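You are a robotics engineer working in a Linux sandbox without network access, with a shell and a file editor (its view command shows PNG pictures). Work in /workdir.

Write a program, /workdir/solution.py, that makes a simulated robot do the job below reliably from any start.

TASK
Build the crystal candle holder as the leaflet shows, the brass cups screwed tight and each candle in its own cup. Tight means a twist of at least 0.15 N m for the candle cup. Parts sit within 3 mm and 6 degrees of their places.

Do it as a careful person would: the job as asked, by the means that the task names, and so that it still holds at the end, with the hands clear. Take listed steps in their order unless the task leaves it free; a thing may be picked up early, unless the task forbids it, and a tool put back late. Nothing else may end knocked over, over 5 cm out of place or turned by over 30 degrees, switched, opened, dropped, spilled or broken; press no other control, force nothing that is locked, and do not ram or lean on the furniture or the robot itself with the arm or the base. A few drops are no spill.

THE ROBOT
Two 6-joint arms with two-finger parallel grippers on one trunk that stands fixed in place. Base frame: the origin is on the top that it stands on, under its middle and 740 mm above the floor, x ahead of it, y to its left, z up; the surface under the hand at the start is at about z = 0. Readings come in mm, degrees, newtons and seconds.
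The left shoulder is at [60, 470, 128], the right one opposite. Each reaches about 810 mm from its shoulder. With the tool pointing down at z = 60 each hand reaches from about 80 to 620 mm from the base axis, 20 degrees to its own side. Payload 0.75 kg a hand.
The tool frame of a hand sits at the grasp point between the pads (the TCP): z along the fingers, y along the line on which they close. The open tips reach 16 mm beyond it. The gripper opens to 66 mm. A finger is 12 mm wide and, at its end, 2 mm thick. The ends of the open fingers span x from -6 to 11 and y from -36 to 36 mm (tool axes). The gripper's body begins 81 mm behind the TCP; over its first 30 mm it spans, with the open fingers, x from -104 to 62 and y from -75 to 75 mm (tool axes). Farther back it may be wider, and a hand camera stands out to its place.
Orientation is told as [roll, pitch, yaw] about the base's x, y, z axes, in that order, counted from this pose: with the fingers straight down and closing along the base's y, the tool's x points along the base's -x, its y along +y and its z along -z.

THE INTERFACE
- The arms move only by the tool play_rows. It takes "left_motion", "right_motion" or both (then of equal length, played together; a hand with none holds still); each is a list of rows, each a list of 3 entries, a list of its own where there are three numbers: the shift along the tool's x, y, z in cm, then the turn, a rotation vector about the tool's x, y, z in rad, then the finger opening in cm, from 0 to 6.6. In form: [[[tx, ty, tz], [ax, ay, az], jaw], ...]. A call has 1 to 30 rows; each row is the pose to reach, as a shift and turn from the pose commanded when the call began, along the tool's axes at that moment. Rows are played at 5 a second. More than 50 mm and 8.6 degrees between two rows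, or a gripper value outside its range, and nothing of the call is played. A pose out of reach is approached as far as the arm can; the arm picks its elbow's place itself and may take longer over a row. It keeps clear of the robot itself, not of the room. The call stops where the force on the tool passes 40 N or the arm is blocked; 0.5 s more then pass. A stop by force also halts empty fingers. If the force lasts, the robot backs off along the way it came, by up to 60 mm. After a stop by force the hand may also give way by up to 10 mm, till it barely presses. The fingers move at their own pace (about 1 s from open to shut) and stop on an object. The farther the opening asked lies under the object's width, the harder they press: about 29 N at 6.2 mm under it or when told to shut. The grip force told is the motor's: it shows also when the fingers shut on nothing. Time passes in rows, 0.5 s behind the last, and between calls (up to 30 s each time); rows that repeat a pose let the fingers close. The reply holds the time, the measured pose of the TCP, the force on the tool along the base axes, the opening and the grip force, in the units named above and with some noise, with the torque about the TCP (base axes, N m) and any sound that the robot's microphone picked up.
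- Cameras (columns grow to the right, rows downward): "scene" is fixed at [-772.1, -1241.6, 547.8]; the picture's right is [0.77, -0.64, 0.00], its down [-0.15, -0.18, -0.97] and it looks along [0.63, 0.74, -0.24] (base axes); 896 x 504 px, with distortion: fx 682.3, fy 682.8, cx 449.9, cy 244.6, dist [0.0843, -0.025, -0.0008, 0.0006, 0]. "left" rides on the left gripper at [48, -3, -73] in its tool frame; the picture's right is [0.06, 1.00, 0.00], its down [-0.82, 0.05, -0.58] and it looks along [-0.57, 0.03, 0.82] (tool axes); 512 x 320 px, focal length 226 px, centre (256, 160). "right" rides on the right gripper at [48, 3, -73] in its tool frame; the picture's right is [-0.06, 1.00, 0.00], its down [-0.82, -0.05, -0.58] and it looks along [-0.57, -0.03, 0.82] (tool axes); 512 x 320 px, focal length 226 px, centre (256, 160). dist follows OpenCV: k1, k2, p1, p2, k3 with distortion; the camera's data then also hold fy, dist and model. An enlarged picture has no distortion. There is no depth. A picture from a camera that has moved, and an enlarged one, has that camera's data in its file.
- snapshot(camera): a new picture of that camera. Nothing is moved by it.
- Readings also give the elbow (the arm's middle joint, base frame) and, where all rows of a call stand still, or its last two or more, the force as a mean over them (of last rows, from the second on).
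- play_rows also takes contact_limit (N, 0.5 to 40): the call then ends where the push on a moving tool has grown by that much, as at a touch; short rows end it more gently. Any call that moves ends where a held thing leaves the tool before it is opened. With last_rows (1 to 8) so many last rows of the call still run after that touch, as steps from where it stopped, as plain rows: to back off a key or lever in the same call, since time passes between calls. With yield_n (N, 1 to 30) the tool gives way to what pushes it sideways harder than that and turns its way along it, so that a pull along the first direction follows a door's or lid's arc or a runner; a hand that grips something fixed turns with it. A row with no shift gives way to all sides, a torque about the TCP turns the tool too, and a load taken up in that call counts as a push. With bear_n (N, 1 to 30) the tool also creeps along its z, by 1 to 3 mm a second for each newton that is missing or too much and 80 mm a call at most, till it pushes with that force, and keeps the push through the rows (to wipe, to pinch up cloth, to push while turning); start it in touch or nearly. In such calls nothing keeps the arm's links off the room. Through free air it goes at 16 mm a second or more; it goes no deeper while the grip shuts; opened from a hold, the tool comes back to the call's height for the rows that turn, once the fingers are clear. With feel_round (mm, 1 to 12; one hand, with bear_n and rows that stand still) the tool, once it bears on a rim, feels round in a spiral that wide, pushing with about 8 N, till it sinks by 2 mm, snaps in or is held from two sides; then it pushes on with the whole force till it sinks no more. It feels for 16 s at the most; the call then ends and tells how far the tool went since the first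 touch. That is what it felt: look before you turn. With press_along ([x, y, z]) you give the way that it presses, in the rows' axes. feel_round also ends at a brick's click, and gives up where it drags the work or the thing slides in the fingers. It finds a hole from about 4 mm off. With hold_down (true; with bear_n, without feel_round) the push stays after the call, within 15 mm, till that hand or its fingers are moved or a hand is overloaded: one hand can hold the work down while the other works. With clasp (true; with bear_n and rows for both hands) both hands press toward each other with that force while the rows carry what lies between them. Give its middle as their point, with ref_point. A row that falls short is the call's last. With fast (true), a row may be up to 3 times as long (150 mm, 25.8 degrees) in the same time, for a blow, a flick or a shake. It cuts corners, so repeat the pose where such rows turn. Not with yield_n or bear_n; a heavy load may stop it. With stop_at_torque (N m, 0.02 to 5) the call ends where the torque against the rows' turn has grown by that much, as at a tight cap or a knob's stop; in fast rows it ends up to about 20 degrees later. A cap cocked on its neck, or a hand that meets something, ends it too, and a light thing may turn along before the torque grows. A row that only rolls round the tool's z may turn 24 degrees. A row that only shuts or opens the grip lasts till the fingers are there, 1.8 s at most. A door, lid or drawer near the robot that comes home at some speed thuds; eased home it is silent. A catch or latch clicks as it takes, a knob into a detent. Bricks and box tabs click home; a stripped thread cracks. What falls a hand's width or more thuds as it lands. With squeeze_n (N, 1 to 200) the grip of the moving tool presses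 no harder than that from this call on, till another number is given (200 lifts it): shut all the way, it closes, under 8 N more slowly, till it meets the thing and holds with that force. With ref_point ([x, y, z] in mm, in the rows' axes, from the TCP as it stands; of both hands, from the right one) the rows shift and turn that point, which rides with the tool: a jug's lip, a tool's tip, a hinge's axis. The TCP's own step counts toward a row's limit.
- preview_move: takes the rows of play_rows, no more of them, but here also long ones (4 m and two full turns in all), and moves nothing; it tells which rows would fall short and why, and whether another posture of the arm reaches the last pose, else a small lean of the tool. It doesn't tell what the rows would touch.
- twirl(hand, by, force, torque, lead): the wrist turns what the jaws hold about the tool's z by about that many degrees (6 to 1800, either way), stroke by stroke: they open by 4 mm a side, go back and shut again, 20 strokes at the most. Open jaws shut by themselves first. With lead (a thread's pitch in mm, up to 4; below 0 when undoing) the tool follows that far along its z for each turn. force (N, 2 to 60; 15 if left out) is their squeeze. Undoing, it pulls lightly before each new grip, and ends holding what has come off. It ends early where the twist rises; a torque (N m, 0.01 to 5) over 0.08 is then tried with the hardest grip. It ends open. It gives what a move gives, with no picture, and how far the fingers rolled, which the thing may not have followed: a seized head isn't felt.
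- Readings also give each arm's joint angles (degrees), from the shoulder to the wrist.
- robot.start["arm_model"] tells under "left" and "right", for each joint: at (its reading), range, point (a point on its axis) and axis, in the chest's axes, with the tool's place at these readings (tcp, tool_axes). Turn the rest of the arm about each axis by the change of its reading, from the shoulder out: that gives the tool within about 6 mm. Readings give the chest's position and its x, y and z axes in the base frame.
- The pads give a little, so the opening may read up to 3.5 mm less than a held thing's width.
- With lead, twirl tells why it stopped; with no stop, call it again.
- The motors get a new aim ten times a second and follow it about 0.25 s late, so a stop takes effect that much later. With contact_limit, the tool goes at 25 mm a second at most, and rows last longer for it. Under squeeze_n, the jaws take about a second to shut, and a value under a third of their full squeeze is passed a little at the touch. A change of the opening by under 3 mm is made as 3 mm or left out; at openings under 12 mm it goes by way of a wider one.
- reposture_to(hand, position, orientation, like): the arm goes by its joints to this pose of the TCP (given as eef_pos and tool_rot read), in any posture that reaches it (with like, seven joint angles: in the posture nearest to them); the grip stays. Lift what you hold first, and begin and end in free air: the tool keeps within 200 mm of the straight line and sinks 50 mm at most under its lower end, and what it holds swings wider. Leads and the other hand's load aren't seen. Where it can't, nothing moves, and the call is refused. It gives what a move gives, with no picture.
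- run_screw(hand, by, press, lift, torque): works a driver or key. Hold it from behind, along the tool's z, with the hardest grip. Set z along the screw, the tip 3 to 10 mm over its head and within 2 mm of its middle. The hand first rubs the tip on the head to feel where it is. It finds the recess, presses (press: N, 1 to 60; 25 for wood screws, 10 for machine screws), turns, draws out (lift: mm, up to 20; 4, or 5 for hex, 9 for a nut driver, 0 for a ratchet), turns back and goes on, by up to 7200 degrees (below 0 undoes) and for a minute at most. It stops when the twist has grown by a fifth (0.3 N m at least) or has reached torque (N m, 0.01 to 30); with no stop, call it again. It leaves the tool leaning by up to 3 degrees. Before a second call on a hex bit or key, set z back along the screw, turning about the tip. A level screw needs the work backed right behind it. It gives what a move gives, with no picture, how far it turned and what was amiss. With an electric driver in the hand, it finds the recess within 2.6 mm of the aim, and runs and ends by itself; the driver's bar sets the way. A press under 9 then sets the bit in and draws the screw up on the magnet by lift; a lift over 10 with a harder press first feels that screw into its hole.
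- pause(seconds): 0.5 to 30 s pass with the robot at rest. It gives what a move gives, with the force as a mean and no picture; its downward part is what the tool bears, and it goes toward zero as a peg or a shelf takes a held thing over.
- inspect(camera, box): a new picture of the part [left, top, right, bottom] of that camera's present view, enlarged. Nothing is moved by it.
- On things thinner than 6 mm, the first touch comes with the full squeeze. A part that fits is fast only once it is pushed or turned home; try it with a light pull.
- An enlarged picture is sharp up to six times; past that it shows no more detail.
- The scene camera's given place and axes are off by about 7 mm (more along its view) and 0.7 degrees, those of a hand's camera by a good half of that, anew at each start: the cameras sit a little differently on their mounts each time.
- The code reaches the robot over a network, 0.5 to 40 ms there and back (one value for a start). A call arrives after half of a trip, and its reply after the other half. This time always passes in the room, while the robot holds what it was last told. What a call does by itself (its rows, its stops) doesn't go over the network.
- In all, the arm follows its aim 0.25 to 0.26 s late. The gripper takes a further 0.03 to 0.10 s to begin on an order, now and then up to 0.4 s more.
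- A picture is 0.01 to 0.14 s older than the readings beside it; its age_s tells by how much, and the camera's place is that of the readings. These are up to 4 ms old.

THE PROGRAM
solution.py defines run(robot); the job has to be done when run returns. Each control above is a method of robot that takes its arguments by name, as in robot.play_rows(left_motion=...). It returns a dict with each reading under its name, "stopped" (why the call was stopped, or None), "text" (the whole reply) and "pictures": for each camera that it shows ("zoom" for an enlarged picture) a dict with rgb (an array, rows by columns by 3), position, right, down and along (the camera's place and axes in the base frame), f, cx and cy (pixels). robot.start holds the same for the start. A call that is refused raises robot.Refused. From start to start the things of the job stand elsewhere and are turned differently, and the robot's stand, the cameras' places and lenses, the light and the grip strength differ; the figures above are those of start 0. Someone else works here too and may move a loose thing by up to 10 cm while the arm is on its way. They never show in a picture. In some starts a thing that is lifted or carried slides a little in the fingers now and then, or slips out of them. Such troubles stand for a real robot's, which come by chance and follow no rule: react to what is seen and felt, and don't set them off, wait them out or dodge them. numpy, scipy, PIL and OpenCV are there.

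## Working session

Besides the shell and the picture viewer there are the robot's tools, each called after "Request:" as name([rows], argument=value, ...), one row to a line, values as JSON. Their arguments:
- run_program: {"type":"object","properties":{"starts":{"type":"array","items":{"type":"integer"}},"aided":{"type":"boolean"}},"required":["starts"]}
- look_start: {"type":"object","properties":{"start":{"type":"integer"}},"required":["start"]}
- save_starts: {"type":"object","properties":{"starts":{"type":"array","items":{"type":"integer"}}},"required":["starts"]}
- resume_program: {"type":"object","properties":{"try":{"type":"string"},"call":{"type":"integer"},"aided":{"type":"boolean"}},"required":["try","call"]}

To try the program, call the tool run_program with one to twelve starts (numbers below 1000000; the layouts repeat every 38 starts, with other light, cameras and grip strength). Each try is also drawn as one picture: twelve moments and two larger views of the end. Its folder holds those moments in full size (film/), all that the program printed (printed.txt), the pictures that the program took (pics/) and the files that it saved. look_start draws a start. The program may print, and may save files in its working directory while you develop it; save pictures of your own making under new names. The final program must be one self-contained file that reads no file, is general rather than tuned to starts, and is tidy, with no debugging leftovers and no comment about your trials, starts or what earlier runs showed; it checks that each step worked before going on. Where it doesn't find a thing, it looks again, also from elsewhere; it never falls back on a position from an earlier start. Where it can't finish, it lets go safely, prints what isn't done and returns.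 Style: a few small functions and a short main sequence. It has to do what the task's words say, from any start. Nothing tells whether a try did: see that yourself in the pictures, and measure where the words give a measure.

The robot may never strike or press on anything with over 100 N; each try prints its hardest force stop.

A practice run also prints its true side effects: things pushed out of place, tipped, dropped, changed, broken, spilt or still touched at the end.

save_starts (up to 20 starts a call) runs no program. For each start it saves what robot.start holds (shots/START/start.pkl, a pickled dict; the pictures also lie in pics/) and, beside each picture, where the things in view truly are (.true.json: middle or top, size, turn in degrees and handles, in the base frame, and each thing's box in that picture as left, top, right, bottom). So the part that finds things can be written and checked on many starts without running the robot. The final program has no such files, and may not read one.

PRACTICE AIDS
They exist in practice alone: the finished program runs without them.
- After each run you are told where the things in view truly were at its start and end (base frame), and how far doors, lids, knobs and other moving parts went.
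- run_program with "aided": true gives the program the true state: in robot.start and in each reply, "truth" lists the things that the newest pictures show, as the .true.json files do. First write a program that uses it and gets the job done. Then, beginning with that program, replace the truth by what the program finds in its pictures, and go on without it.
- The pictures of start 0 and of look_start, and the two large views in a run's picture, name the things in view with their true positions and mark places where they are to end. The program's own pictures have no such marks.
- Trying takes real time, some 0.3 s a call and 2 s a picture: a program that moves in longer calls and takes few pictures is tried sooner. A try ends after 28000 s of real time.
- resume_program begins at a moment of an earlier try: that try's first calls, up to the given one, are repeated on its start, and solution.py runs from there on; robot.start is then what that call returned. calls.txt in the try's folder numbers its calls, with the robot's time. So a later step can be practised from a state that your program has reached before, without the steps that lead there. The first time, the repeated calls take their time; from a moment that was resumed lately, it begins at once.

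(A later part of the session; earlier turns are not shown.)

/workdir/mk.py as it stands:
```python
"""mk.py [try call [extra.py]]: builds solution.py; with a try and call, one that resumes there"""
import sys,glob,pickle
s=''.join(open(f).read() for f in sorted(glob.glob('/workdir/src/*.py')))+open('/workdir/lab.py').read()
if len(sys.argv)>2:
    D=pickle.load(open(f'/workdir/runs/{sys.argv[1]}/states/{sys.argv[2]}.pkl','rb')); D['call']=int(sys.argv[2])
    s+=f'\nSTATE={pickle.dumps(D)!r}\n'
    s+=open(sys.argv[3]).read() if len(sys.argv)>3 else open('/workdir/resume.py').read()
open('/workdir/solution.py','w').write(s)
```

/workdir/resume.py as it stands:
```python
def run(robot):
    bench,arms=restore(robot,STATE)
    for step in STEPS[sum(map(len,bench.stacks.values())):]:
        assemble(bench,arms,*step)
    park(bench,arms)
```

```bash
cd /workdir && wc -l src/*.py lab.py mk.py resume.py x.py && cat src/a_kin.py src/b_arm.py
```

```text
  124 src/a_kin.py
  237 src/b_arm.py
  110 src/c_calib.py
  166 src/d_shape.py
   85 src/e_room.py
  188 src/f_find.py
   88 src/g_bench.py
  118 src/h_plan.py
  251 src/i_work.py
   94 lab.py
    8 mk.py
    5 resume.py
   31 x.py
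 1505 total
import collections
import functools
import itertools

import cv2
import numpy as np
from scipy import ndimage, optimize
from scipy.spatial.transform import Rotation

# ---------------------------------------------------------------- geometry (mm, radians)

X, Y, UP = np.eye(3)
DOWN = np.diag([-1.0, 1.0, -1.0])
rad = np.radians
norm = np.linalg.norm


def unit(v):
    return v / np.maximum(norm(v, axis=-1, keepdims=True), 1e-9)


def turn(rotvec):
    return cv2.Rodrigues(np.asarray(rotvec, float))[0]


def rotvec(R):
    return Rotation.from_matrix(R).as_rotvec()


def angle(a, b):
    return np.arccos(np.clip(unit(a) @ unit(b), -1, 1))


def swing(a, b):
    """The shortest rotation that takes direction a to direction b."""
    axis = np.cross(a, b)
    return turn(unit(axis if norm(axis) > 1e-6 else across(a)[0]) * angle(a, b))


def across(axis):
    """Two unit vectors square to the axis and to each other."""
    u = unit(np.cross(axis, X if abs(axis[0]) < 0.8 else Y))
    return u, np.cross(axis, u)


def frame(position, R=np.eye(3)):
    T = np.eye(4)
    T[:3, :3], T[:3, 3] = R, position
    return T


def apply(T, points):
    return np.asarray(points) @ T[:3, :3].T + T[:3, 3]


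def inverse(T):
    return frame(-T[:3, 3] @ T[:3, :3], T[:3, :3].T)


def shifted(T, by):
    return frame(T[:3, 3] + by, T[:3, :3])


def between(A, B, share):
    R = A[:3, :3] @ turn(share * rotvec(A[:3, :3].T @ B[:3, :3]))
    return frame(A[:3, 3] + share * (B[:3, 3] - A[:3, 3]), R)


def gap(A, B):
    """Distance and angle between two poses."""
    cosine = (np.trace(A[:3, :3].T @ B[:3, :3]) - 1) / 2
    return norm(A[:3, 3] - B[:3, 3]), np.arccos(np.clip(cosine, -1, 1))


# ---------------------------------------------------------------- the arms' kinematics

UPPER, FORE, HAND, BEND = 305.85, 300.0, 199.85, rad(11.227)
SHOULDER = {"left": np.array([60.0, 470, 128]), "right": np.array([60.0, -470, 128])}
SENSE = {"left": np.array([-1, 1, 1, -1, 1, -1]), "right": np.ones(6)}
LOWEST, HIGHEST = rad([-170, -100, 13, -170, 8, -172]), rad([170, 68, 175, 170, 125, 172])


def chain(side, q):
    """Tool pose, and a point on and the direction of each joint's axis."""
    waist = turn(q[0] * UP)
    shoulder = SHOULDER[side]
    elbow = shoulder + UPPER * (waist @ turn((q[1] + BEND) * Y))[:, 2]
    fore = waist @ turn((q[1] + q[2]) * Y)
    wrist = elbow + FORE * fore[:, 2]
    pitch = fore @ turn(q[3] * UP) @ turn(q[4] * Y)
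    R = pitch @ turn(q[5] * UP)
    points = np.array([shoulder, shoulder, elbow, wrist, wrist, wrist])
    axes = np.array([UP, waist[:, 1], waist[:, 1], fore[:, 2], pitch[:, 1], R[:, 2]])
    return frame(wrist + HAND * R[:, 2], R), points, axes


def forward(side, q):
    return chain(side, q)[0]


def solve(side, T):
    """Joint angles for a tool pose; beyond reach, those of the stretched arm."""
    w = T[:3, 3] - HAND * T[:3, 2] - SHOULDER[side]
    d = np.clip(norm(w), 20, UPPER + FORE - 1e-6)
    waist, lean = np.arctan2(w[1], w[0]), np.arctan2(norm(w[:2]), w[2])
    upper = lean - np.arccos((UPPER ** 2 + d * d - FORE ** 2) / (2 * UPPER * d))
    fore = lean + np.arccos((FORE ** 2 + d * d - UPPER ** 2) / (2 * FORE * d))
    M = (turn(waist * UP) @ turn(fore * Y)).T @ T[:3, :3]
    return np.array([waist, upper - BEND, fore - upper + BEND, np.arctan2(M[1, 2], M[0, 2]),
                     np.arccos(np.clip(M[2, 2], -1, 1)), np.arctan2(M[2, 1], -M[2, 0])])


def sag(side, q):
    """How far the soft joints hang below their command."""
    T, points, axes = chain(side, q)
    loads = [(0.8, points[1:3].mean(0), 2), (0.7, points[2:4].mean(0), 3),
             (0.8, points[3] + 80 * T[:3, 2], 6)]
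    torque = np.zeros(6)
    for mass, centre, joints in loads:
        levers = np.cross(centre - points[:joints], -9.81e-3 * mass * UP)
        torque[:joints] += (levers * axes[:joints]).sum(1)
    return torque * rad([0, 0.19, 0.19, 1.0, 1.0, 0])


# ---------------------------------------------------------------- moving and looking

OPEN = 66.0
FRICTION, MOST_TRIM = rad([0.2, 0.5, 0.22, 0.08, 0.1, 0.15]), rad([0.6, 1.5, 1.5, 0.6, 0.8, 0.6])


class Trouble(Exception):
    """A step did not work out."""


def camera_mount(side):
    s = 1 if side == "left" else -1
    axes = np.array([[0.0605 * s, 0.9982, 0], [-0.8165, 0.0495 * s, -0.5753], [-0.5743, 0.0348 * s, 0.8179]])
    return frame([47.7, -2.8 * s, -72.6], Rotation.from_matrix(axes.T).as_matrix())


def fingers(jaw):
    """The corners of cross sections of the two fingers, from the tip back, in the tool's axes."""
    sections = [(16, -5.5, 6, 0, 2), (-5, -12.5, 13, 2, 13), (-25, -20, 21, 4.5, 22), (-35, -24, 29, 6, 26),
                (-46, -25, 29, 7, 28), (-62, -21, 24, 7, 28)]
    corners = [[(x, jaw / 2 + y, z) for x in xs for y in (inner, outer)] for z, *xs, inner, outer in sections]
    return np.array([corners, np.multiply(corners, [1, -1, 1])])


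class Picture:
    """A hand camera's picture, put together from one or more tiles, with the camera's calibrated pose."""

    def __init__(self, arm, tiles):
        first = tiles[0]
        self.side, self.q, self.jaw = arm.side, arm.read_joints(), arm.width()
        self.f, self.centre = first["f"], np.array([first["cx"], first["cy"]]) - 0.5
        corners = np.round([(first["cy"] - tile["cy"], first["cx"] - tile["cx"]) for tile in tiles]).astype(int)
        rows, columns = first["rgb"].shape[:2]
        self.rgb = np.zeros((*corners.max(0) + (rows, columns), 3), np.uint8)
        self.seamless = np.zeros(self.rgb.shape[:2], np.uint8)
        for (v, u), tile in zip(corners, tiles):
            self.rgb[v:v + rows, u:u + columns] = tile["rgb"]
            self.seamless[v + 2:v + rows - 2, u + 2:u + columns - 2] = 1
        axes = Rotation.from_matrix(np.c_[first["right"], first["down"], first["along"]]).as_matrix()
        self.read = frame(first["position"], axes) @ inverse(camera_mount(arm.side))
        self.place(arm)

    def place(self, arm):
        self.tool = arm.corrected(self.read, self.q)
        self.pose = self.tool @ arm.mount()
        self.eye = self.pose[:3, 3]

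    def project(self, points):
        c = (points - self.eye) @ self.pose[:3, :3]
        return c[..., :2] / np.maximum(c[..., 2:], 1e-3) * self.f + self.centre

    def rays(self, pixels):
        c = (np.asarray(pixels, float) - self.centre) / self.f
        return c @ self.pose[:3, :2].T + self.pose[:3, 2]

    def on_level(self, pixels, z):
        rays = self.rays(pixels)
        return self.eye + rays * (z - self.eye[2]) / rays[..., 2:]

    def clear(self):
        """Where the fingers do not block the view."""
        clear = self.seamless.copy()
        for finger in self.project(apply(self.tool, fingers(self.jaw))).astype(np.int32):
            for piece in zip(finger, finger[1:]):
                cv2.fillConvexPoly(clear, cv2.convexHull(np.concatenate(piece)), 0)
        return cv2.erode(clear, np.ones((5, 5)), borderValue=0) > 0

    def shows(self, points):
        u, v = np.clip(self.project(points), 0, np.array(self.clear.shape[::-1]) - 1).astype(int).T
        return self.clear[v, u].T

    def edges(self):
        """Edges as complex numbers (angle: twice the gradient's, size: up to 1), at ever coarser scales."""
        colour = cv2.GaussianBlur(np.log(self.rgb.astype(np.float32) + 12), (0, 0), 1.0)
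        gx, gy = (cv2.Sobel(colour, cv2.CV_32F, *order, scale=1 / 8) for order in ((1, 0), (0, 1)))
        field = np.dstack([(gx * gx - gy * gy).sum(2), (2 * gx * gy).sum(2)])
        size = norm(field, axis=-1)
        floor = 6 * np.median(size[self.clear]) + 1e-4
        levels = [field * (self.clear / (cv2.dilate(size, np.ones((5, 5))) + floor))[..., None]]
        for gain in (1.5, 1.7, 1.8, 1.8, 1.8):
            levels.append(gain * cv2.pyrDown(levels[-1]))
        return levels

    def edges_at(self, pixels, blur):
        level = int(np.clip(np.round(np.log2(blur)), 0, len(self.edges) - 1))
        values = cv2.remap(self.edges[level], (pixels / 2 ** level).astype(np.float32), None, cv2.INTER_LINEAR)
        return values.view(np.complex64)[..., 0]


class Arm:
    """One arm. Poses are true ones: the calibration in `error` turns readings into them."""

    reading = None  # the robot's last reply, which tells of both arms

    def __init__(self, robot, side):
        self.robot, self.side, Arm.reading = robot, side, robot.start
        self.error = np.zeros(17)  # joint zeros, base shift, camera shift, camera turn, base tilt
        self.jaw, self.aim, self.held = OPEN, None, None
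        self.heading, self.trim = np.zeros((2, 6))  # each joint's last direction, and what its command lacked

    def get(self, name):
        return np.array(self.reading[f"{self.side}_{name}"], float)

    def width(self):
        return float(self.get("grip_width"))

    def read_joints(self):
        return rad(np.delete(self.get("joint angles"), 2)) * SENSE[self.side]

    def read_pose(self):
        R = Rotation.from_euler("xyz", self.get("tool_rot"), degrees=True).as_matrix()
        return frame(self.get("eef_pos"), R @ DOWN)

    def corrected(self, read, q):
        return self.pose_at(q) @ inverse(forward(self.side, q)) @ read

    def base(self):
        tilt, foot = turn(np.r_[self.error[15:], 0]), SHOULDER[self.side] * [1, 1, 0]
        return frame(foot - tilt @ foot + self.error[6:9], tilt)

    def mount(self):
        nominal = camera_mount(self.side)
        return frame(nominal[:3, 3] + self.error[9:12], turn(self.error[12:15]) @ nominal[:3, :3])

    def pose(self):
        return self.corrected(self.read_pose(), self.read_joints())

    def joints(self, T=None):
        """The joint readings at which the tool truly stands at T (default: where it is)."""
        T = self.pose() if T is None else T
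        return solve(self.side, inverse(self.base()) @ T) - self.error[:6]

    def pose_at(self, q):
        return self.base() @ forward(self.side, q + self.error[:6])

    def call(self, name, **arguments):
        Arm.reading = getattr(self.robot, name)(**arguments)
        return self.reading["stopped"]

    def anchor(self):
        """In free air: command the pose that holds the arm where it is, so that the command is known."""
        self.call("pause", seconds=0.5)
        q = self.read_joints()
        q = np.clip(q - sag(self.side, q), LOWEST - rad([4, 3, 0, 4, 4, 2]), HIGHEST + rad([4, 1, 2, 4, 0.5, 2]))
        self.aim, (self.heading, self.trim) = forward(self.side, q), np.zeros((2, 6))
        angles = Rotation.from_matrix(self.aim[:3, :3] @ DOWN).as_euler("xyz", degrees=True)
        self.call("reposture_to", hand=self.side, position=self.aim[:3, 3].tolist(),
                  orientation=angles.tolist(), like=self.get("joint angles").tolist())

    def rows(self, aims):
        steps = [inverse(self.aim) @ aim for aim in aims]
        rows = [[(T[:3, 3] / 10).tolist(), rotvec(T[:3, :3]).tolist(), self.jaw / 10] for T in steps]
        return {f"{self.side}_motion": rows}

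    def play(self, aims, **options):
        """Command these poses, one a row."""
        for first in range(0, len(aims), 30):
            stopped = self.call("play_rows", **self.rows(aims[first:first + 30]), **options)
            self.aim = aims[first:first + 30][-1]
            if stopped or "out of reach" in self.reading["text"]:
                self.anchor()
                raise Trouble(f"the {self.side} arm was stopped: {stopped or 'out of reach'}")

    def may_go(self, way):
        """Whether the robot, which keeps clear of its own body, would go through these joint readings."""
        way = [way[i] for i in np.unique(np.linspace(0, len(way) - 1, 30).astype(int))]
        aims = [forward(self.side, q - sag(self.side, q)) for q in way]
        return "every row is in reach" in self.robot.preview_move(**self.rows(aims))["text"]

    def follow(self, way, step=35.0, **options):
        """Go through these joint readings, making up for sag, friction and the last errors."""
        here, command, aims = self.joints(), solve(self.side, self.aim), []
        for q in way:
            need = np.tanh((q - here) / rad(0.1))
            self.heading += np.abs(need) * (np.sign(need) - self.heading)
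            self.trim *= np.exp(-np.abs(q - here).max() / rad(40))
            goal = q - sag(self.side, q) + FRICTION * self.heading + self.trim
            goal[2] = max(goal[2], BEND + rad(1))
            aims += rows_between(self.side, command, goal, step)
            here, command = q, goal
        self.play(aims, **options)
        self.trim = np.clip(self.trim + 0.6 * (here - self.joints()), -MOST_TRIM, MOST_TRIM)

    def straight(self, T, step=35.0, **options):
        """Move the tool to T in a straight line."""
        self.follow(self.line(self.pose(), T, min(step, 15)), step, **options)

    def line(self, A, B, step=15.0):
        distance, turned = gap(A, B)
        count = int(max(distance / step, turned / 0.1)) + 1
        return [self.joints(between(A, B, (i + 1) / count)) for i in range(count)]

    def settle(self, T, within, step=8.0):
        """Move the tool to T and nudge it until it stands there; sideways errors count most."""
        for _ in range(10):
            self.straight(T, step)
            if norm((self.pose() - T)[:3, 3] * [1, 1, 0.5]) < within:
                return

    def eased(self, T):
        """T, leaned outward as far as it takes for the elbow to stay bent."""
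        hinge = unit(np.cross(T[:3, 3] - SHOULDER[self.side], UP))
        leaned = (frame(T[:3, 3], turn(lean * hinge) @ T[:3, :3]) for lean in rad(np.arange(9)))
        return next((P for P in leaned if self.joints(P)[2] > rad(28)), T)

    def set_jaw(self, opening, **options):
        self.jaw = float(opening)
        self.play([self.aim], **options)

    def look(self, *boxes):
        replies = [self.robot.inspect(camera=self.side, box=[int(v) for v in box]) for box in boxes]
        return Picture(self, [reply["pictures"]["zoom"] for reply in replies])

    def look_around(self):
        """The upper two thirds of the camera's view, enlarged three times."""
        self.call("pause", seconds=0.5)
        return self.look(*[(x, y, x + 171, y + 107) for x in (0, 170, 341) for y in (0, 106)])

    def look_at(self, point, radius):
        """An enlarged picture of what lies within radius of the point."""
        c = apply(inverse(self.pose() @ self.mount()), point)
        half = np.clip(225.7 * radius * norm(c) / max(c[2], 1) ** 2, 27, 160) * np.array([1.6, 1])
        middle = np.clip(225.7 * c[:2] / max(c[2], 1) + [256, 160], half, [512, 320] - half)
        return self.look(np.r_[middle - half, middle + half].round())


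def rows_between(side, q0, q1, step):
    """Poses from q0 to q1 by the joints, near enough to each other to be rows."""
    for count in itertools.count(1):
        poses = [forward(side, q0 + (q1 - q0) * i / count) for i in range(count + 1)]
        gaps = np.array([gap(a, b) for a, b in zip(poses, poses[1:])])
        if gaps[:, 0].max() < max(step, 10) * 1.3 and gaps[:, 1].max() < 0.14:
            return poses[1:]
```

```bash
cd /workdir && cat src/h_plan.py src/i_work.py
```

```text
# ---------------------------------------------------------------- choosing how to hold a part

# A grip: the height on the part's axis and the depth between the fingers at which it is held,
# and the angle between the two. Grips at a slant let a rod pass the gripper's body and give more reach.
SLANTS = (0, 15, -15, 25, -30, 35, 45, 55)
GRIPS = {BALL: [(0, 6, slant) for slant in SLANTS], SPOOL: [(3, 9, slant) for slant in SLANTS],
         DISH: [(4.2, 9, slant) for slant in SLANTS], CUP: [(7, 7, slant) for slant in SLANTS],
         CANDLE: [(22, 4, slant) for slant in SLANTS]}
SCREWING_GRIPS = [(height, 0, slant) for height in (8, 19) for slant in (0, 3, 6)]
AZIMUTHS = rad(np.arange(0, 360, 15))
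LOOK_BACK, LIFT, HOVER, RETREAT = 65.0, 35.0, 15.0, 45.0


def backed(T, distance):
    return shifted(T, -distance * T[:3, 2])


def opening(shape):
    return min(OPEN, 2 * shape.radius + 14)


def grasp_pose(part, grip, azimuth):
    height, depth, slant = grip
    lean = turn(np.arctan2(part.axis[1], part.axis[0]) * UP) @ turn(angle(part.axis, UP) * Y)
    R = lean @ turn(azimuth * UP) @ turn(-rad(slant) * Y) @ DOWN
    return frame(part.centre + height * part.axis - depth * R[:, 2], R)


def ease(arm, poses, jaw, blocks):
    """How comfortably the arm takes these poses: up to 1, and 0 where it cannot."""
    way = np.array([arm.joints(T) for T in poses])
    slack = joint_room(way).min()
    if slack < 3 or np.abs(np.diff(way, axis=0)).max() > 1:
        return 0.0
    tips, rest = (room.min() for room in clearances(arm, way, hand_spheres(jaw), blocks))
    if tips < 1 or rest < 3:
        return 0.0
    return min(1, slack / 18) * min(1, 0.3 + rest / 22) * min(1, 0.6 + tips / 15)


def near(blocks, point):
    """The blocks that matter for work at this point: those close by, and the tall ones."""
    return [b for b in blocks if distances(point, [b]) < 200 or b[2] + b[5] > 80]


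def holding(held, goal, azimuth):
    """The tool pose that stands the held part (given in the tool's axes) upright at the goal."""
    R = turn(azimuth * UP) @ swing(DOWN @ held.axis, UP) @ DOWN
    return frame(goal.centre - R @ held.centre, R)


def ways_to_take(bench, arm, part, grip):
    """The tool poses in which the arm can take the part with this grip, each with its ease."""
    blocks, ways = near(bench.obstacles(arm, without=part), part.centre), []
    sides = [part, Part(part.shape, part.centre, -part.axis)] if part.shape in (BALL, SPOOL) else [part]
    for T in (grasp_pose(side, grip, azimuth) for side in sides if side.axis[2] > -0.7 for azimuth in AZIMUTHS):
        if T[2, 2] < -0.5:
            poses = [backed(T, LOOK_BACK), backed(T, 30), backed(T, 12), T, shifted(T, LIFT * UP)]
            ways.append((ease(arm, poses, opening(part.shape), blocks), T))
    return [way for way in ways if way[0] > 0]


def way_to_put(bench, arm, held, goal):
    """The ease and the azimuth of the best way to bring the held part down to its goal."""
    blocks, ways = near(bench.obstacles(arm), goal.centre), []
    for azimuth in AZIMUTHS:
        T = holding(held, goal, azimuth)
        poses = [arm.eased(shifted(T, (bench.entry(goal) + HOVER) * UP))]
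        poses += [shifted(T, up * UP) for up in np.linspace(bench.entry(goal) + 2, 0, 4)]
        poses += [arm.eased(backed(T, distance)) for distance in (20, RETREAT)]
        ways.append((ease(arm, poses, opening(goal.shape), blocks), azimuth))
    return max(ways)


Plan = collections.namedtuple("Plan", "ease arm part pose goal")


def plans(bench, arms, parts, goal, grips):
    """Ways to bring one of the parts to the goal in one go, easiest first."""
    found = []
    for arm, grip in itertools.product(arms, grips):
        held = goal.moved(inverse(grasp_pose(goal, grip, 0)))
        put_ease = way_to_put(bench, arm, held, goal)[0] * (1 - 0.002 * abs(grip[2] - 10))
        for part in parts if put_ease > 0 else ():
            found += [Plan(put_ease * take_ease, arm, part, T, goal) for take_ease, T in ways_to_take(bench, arm, part, grip)]
    return sorted(found, key=lambda plan: -plan.ease)


def detours(bench, arms, parts, goal, grips):
    """Ways to stand one of the parts on a free spot from which it can be brought to the goal."""
    found = []
    for spot in bench.free_spots(goal.shape)[:12]:
        onward = plans(bench, arms, [spot], goal, grips)
        if onward:
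            first = plans(bench, arms, parts, spot, GRIPS[goal.shape])
            found += [plan._replace(ease=plan.ease * onward[0].ease) for plan in first]
            if first and first[0].ease * onward[0].ease > 0.6:
                break
    return sorted(found, key=lambda plan: -plan.ease)


def choose(bench, arms, parts, goal, grips):
    """A plan that the robot accepts, with the route to its first look."""
    def in_order():
        direct = plans(bench, arms, parts, goal, grips)
        yield from [plan for plan in direct if plan.ease > 0.3][:30]
        yield from detours(bench, arms, parts, goal, grips)[:60]
        yield from [plan for plan in direct if plan.ease <= 0.3][:30]

    for plan in in_order():
        arm, look = plan.arm, backed(plan.pose, LOOK_BACK)
        arm.jaw = opening(goal.shape)
        for route in itertools.islice(routes(arm, arm.joints(look), hand_spheres(OPEN), bench.obstacles(arm)), 1):
            if arm.may_go([*spaced(route), *arm.line(look, plan.pose)]):
                return plan, route
    raise Trouble(f"no {goal.shape.name} is within reach")


# ---------------------------------------------------------------- handling the parts

class Replan(Trouble):
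    """A part lies otherwise than was thought."""


def travel(bench, arm, goal):
    """Go to these joint readings, clear of everything."""
    for route in itertools.islice(routes(arm, goal, hand_spheres(arm.jaw, arm.held), bench.obstacles(arm)), 12):
        if arm.may_go(spaced(route)):
            return arm.follow(route[1:])
    raise Trouble(f"the {arm.side} arm has no free way")


def park(bench, arms):
    for arm in arms:
        if np.abs(arm.joints() - PARKED).max() > rad(3):
            arm.anchor()
            travel(bench, arm, PARKED)


def holds(arm):
    return arm.held is not None and -7 < arm.width() - 2 * arm.held.shape.radius < 2.5


def locate(bench, part, pictures):
    """The part as these close pictures show it."""
    if part.shape is CANDLE:
        seen = fit([part], pictures, freedom([1.5, 1.5, 0.3], 0.01))[0]
    else:
        seen = examine([part.shape], part.centre[:2], bench.mat, pictures, reach=10)
    if seen.score < 0.17:
        bench.replace(part, None)
        raise Trouble(f"a {part.shape.name} is no longer where it was seen")
    bench.replace(part, seen)
    alike = abs(seen.axis @ part.axis) if part.shape in (BALL, SPOOL) else seen.axis @ part.axis
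    if norm(seen.centre - part.centre) > 6 or alike < np.cos(rad(12)):
        raise Replan(f"a {part.shape.name} lies otherwise")
    return seen


def take(bench, plan, route):
    """Look at the part on the way in, grip it and lift it."""
    arm, part, T, pictures = plan.arm, plan.part, plan.pose, []
    arm.follow(route[1:])
    for back in (LOOK_BACK, 25):
        arm.settle(backed(T, back), within=4, step=15)
        pictures.append(arm.look_at(part.centre, part.shape.radius + 20))
        seen = locate(bench, part, pictures)
        R = swing(part.axis * np.sign(part.axis @ seen.axis), seen.axis)
        T, part = frame(seen.centre + R @ (T[:3, 3] - part.centre), R @ T[:3, :3]), seen
    arm.settle(T, within=1.0)
    arm.set_jaw(0)
    arm.held = part.moved(inverse(arm.pose()))
    arm.held.axis, arm.held.centre[1] = -arm.held.axis * np.sign(arm.held.axis[2]), 0
    if not holds(arm):
        raise Trouble(f"the {arm.side} hand has missed the {part.shape.name}")
    bench.replace(part, None)
    arm.straight(shifted(T, LIFT * UP), step=10)


def look_in_hand(arm):
    """Note where the part now sits between the fingers, in which it may have slid or turned."""
    if not holds(arm):
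        raise Trouble(f"the {arm.side} hand has lost its part")
    shape = arm.held.shape
    picture = arm.look_at(apply(arm.pose(), arm.held.centre), max(shape.radius, shape.top) + 12)
    picture.clear = picture.seamless > 0
    R, expected = picture.tool[:3, :3].T, arm.held.moved(picture.tool)
    spread = np.block([[R * [[2], [0.5], [2]], np.zeros((3, 3))], [np.zeros((2, 3)), R[:2] * [[0.015], [0.05]]]])
    guesses = [arm.held.nudged([x, 0, z, 0, tilt / 20, 0]) for x, z, tilt in itertools.product((-4, 0, 4), repeat=3)]
    fits = [fit([guess.moved(picture.tool)], [picture], spread, outermost if shape is BALL else agreement)[0] for guess in guesses]
    best = max(fits, key=lambda part: part.score - 0.006 * norm(part.centre - expected.centre) - 0.2 * angle(part.axis, expected.axis))
    arm.held = best.moved(inverse(picture.tool))


def let_go(arm):
    arm.set_jaw(opening(arm.held.shape))
    arm.held = None
    arm.straight(arm.eased(backed(arm.pose(), RETREAT)), step=10)


def check_seat(arm, goal):
    picture = arm.look_at(goal.centre, max(goal.shape.radius, goal.shape.top) + 15)
    return fit([goal], [picture], freedom([1, 1, 2], 0.03))[0]


def offset(arm, goal):
    """How far beside and how far above its goal the held part is."""
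    off = apply(arm.pose(), arm.held.centre) - goal.centre
    return norm(off[:2]), off[2]


def above(arm, goal, azimuth, height):
    return arm.eased(shifted(holding(arm.held, goal, azimuth), height * UP))


def line_up(bench, arm, goal):
    """Bring the held part just over the rod's tip, the cup or the free spot. Returns the hand's azimuth."""
    entry = bench.entry(goal)
    for _ in range(3):
        comfort, azimuth = way_to_put(bench, arm, arm.held, goal)
        if not comfort:
            break
        hover = above(arm, goal, azimuth, entry + HOVER)
        travel(bench, arm, arm.joints(hover))
        look_in_hand(arm)
        if gap(hover, above(arm, goal, azimuth, entry + HOVER))[1] < rad(6):
            arm.settle(above(arm, goal, azimuth, entry + 7), within=1.5, step=4)
            arm.settle(shifted(holding(arm.held, goal, azimuth), (entry + 2) * UP), within=0.8, step=3)
            return azimuth
    raise Trouble(f"the {goal.shape.name} sits badly in the hand")


def lower(arm, goal, height, step):
    """Straight down from where the hand is, until the held part is this high above its goal."""
    T = shifted(arm.pose(), (height - offset(arm, goal)[1]) * UP)
    for _ in range(4):
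        arm.straight(T, step)
        if offset(arm, goal)[1] < height + 2:
            return True
    return False


def feel_round(arm):
    """Search for the hole by touch."""
    arm.call("play_rows", **arm.rows([arm.aim]), bear_n=4, feel_round=5, press_along=(-UP @ arm.aim[:3, :3]).tolist())
    arm.anchor()


def put(bench, arm, goal):
    """Bring the held part down to its goal: onto a rod, into a cup, or on the bench."""
    entry = bench.entry(goal)
    azimuth = line_up(bench, arm, goal)
    if goal.shape is CUP and entry:
        return screw(arm, goal, lambda h: shifted(holding(arm.held, goal, azimuth), h * UP), entry)
    if entry:
        for depth in (1, 4, 8):
            arm.straight(shifted(holding(arm.held, goal, azimuth), (entry - depth) * UP), step=2)
        if offset(arm, goal)[1] > entry - 4.5:
            feel_round(arm)
        beside, height = offset(arm, goal)
        if beside > 5 or height > entry - 4.5:
            raise Trouble(f"the {goal.shape.name} does not go on")
    lower(arm, goal, -1, step=7)
    let_go(arm)
    check_seat(arm, goal)


def screw(arm, goal, above, entry):
    for depth in (1, 3):
        arm.straight(above(entry - depth), step=2)
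    for _ in range(3):
        arm.call("twirl", hand=arm.side, by=1800, force=15, torque=0.25, lead=1.0)
        arm.look_at(goal.centre, 40)
        if "twist" in arm.reading["text"] or arm.reading["stopped"]:
            break
    arm.jaw = opening(CUP)
    arm.anchor()
    let_go(arm)
    check_seat(arm, goal)


def set_aside(bench, arm):
    """Stand the held part on a free spot."""
    arm.anchor()
    arm.straight(arm.eased(shifted(arm.pose(), max(0, bench.height_to_clear(arm.held.moved(arm.pose()))) * UP)), step=7)
    look_in_hand(arm)
    for spot in bench.free_spots(arm.held.shape):
        if way_to_put(bench, arm, arm.held, spot)[0] > 0.2:
            put(bench, arm, spot)
            return bench.replace(None, spot)
    raise Trouble(f"there is no place to put the {arm.held.shape.name} down")


def survey(arm, go, scatter=0.0):
    """Pictures of the arm's half of the bench, from high up."""
    views = []
    arm.anchor()
    for posture in SURVEY[arm.side]:
        go(rad(posture))
        views.append(arm.look_around())
    go(PARKED)
    return views


def recover(bench, arms):
    """After a mishap: empty the hands, or else find out where everything is now."""
    for arm in arms:
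        if holds(arm):
            return set_aside(bench, arm)
        if arm.held:
            arm.anchor()
            let_go(arm)
    park(bench, arms)
    pictures = []
    for arm in arms:
        pictures += survey(arm, lambda q: travel(bench, arm, q))
    bench.take_stock(pictures)


def assemble(bench, arms, shape, rod, colour=None):
    """Put the next part on this rod."""
    goal = bench.seat(shape, rod)
    for _ in range(8):
        try:
            parts = [bench.candles[colour]] if colour else bench.loose(shape)
            plan, route = choose(bench, arms, parts, goal, SCREWING_GRIPS if shape is CUP else GRIPS[shape])
            park(bench, [arm for arm in arms if arm is not plan.arm])
            plan.arm.anchor()
            take(bench, plan, route)
            put(bench, plan.arm, plan.goal)
            if plan.goal is goal:
                return bench.stacks[rod].append(goal)
            bench.replace(None, plan.goal)
        except Replan:
            pass
        except Trouble as trouble:
            print(trouble)
            recover(bench, arms)
    raise Trouble("failed")


STEPS = [(BALL, "tall"), (BALL, "medium"), (BALL, "short"), (SPOOL, "tall"), (SPOOL, "medium"), (BALL, "tall"),
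         (BALL, "medium"), (SPOOL, "tall"), (BALL, "tall"), (DISH, "tall"), (DISH, "medium"), (DISH, "short"),
         (CUP, "short"), (CUP, "medium"), (CUP, "tall"),
         (CANDLE, "short", "pink"), (CANDLE, "medium", "green"), (CANDLE, "tall", "cream")]


def run(robot):
    arms = [Arm(robot, side) for side in SHOULDER]
    for arm in arms:
        arm.anchor()
        arm.follow([arm.joints() + rad([0, -25, 25, 0, 0, 0]) * (arm.joints()[2] < rad(50))])
        arm.straight(shifted(arm.pose(), UP * max(0, 280 - arm.pose()[2, 3])))
        arm.follow([PARKED])
    pictures = []
    for arm in arms:
        views = survey(arm, lambda q: arm.follow([q]))
        calibrate(arm, views)
        pictures += views
    align(arms, pictures)
    bench = Bench(pictures)
    try:
        for step in STEPS:
            assemble(bench, arms, *step)
        park(bench, arms)
    except Trouble as trouble:
        print("not done:", trouble)
```

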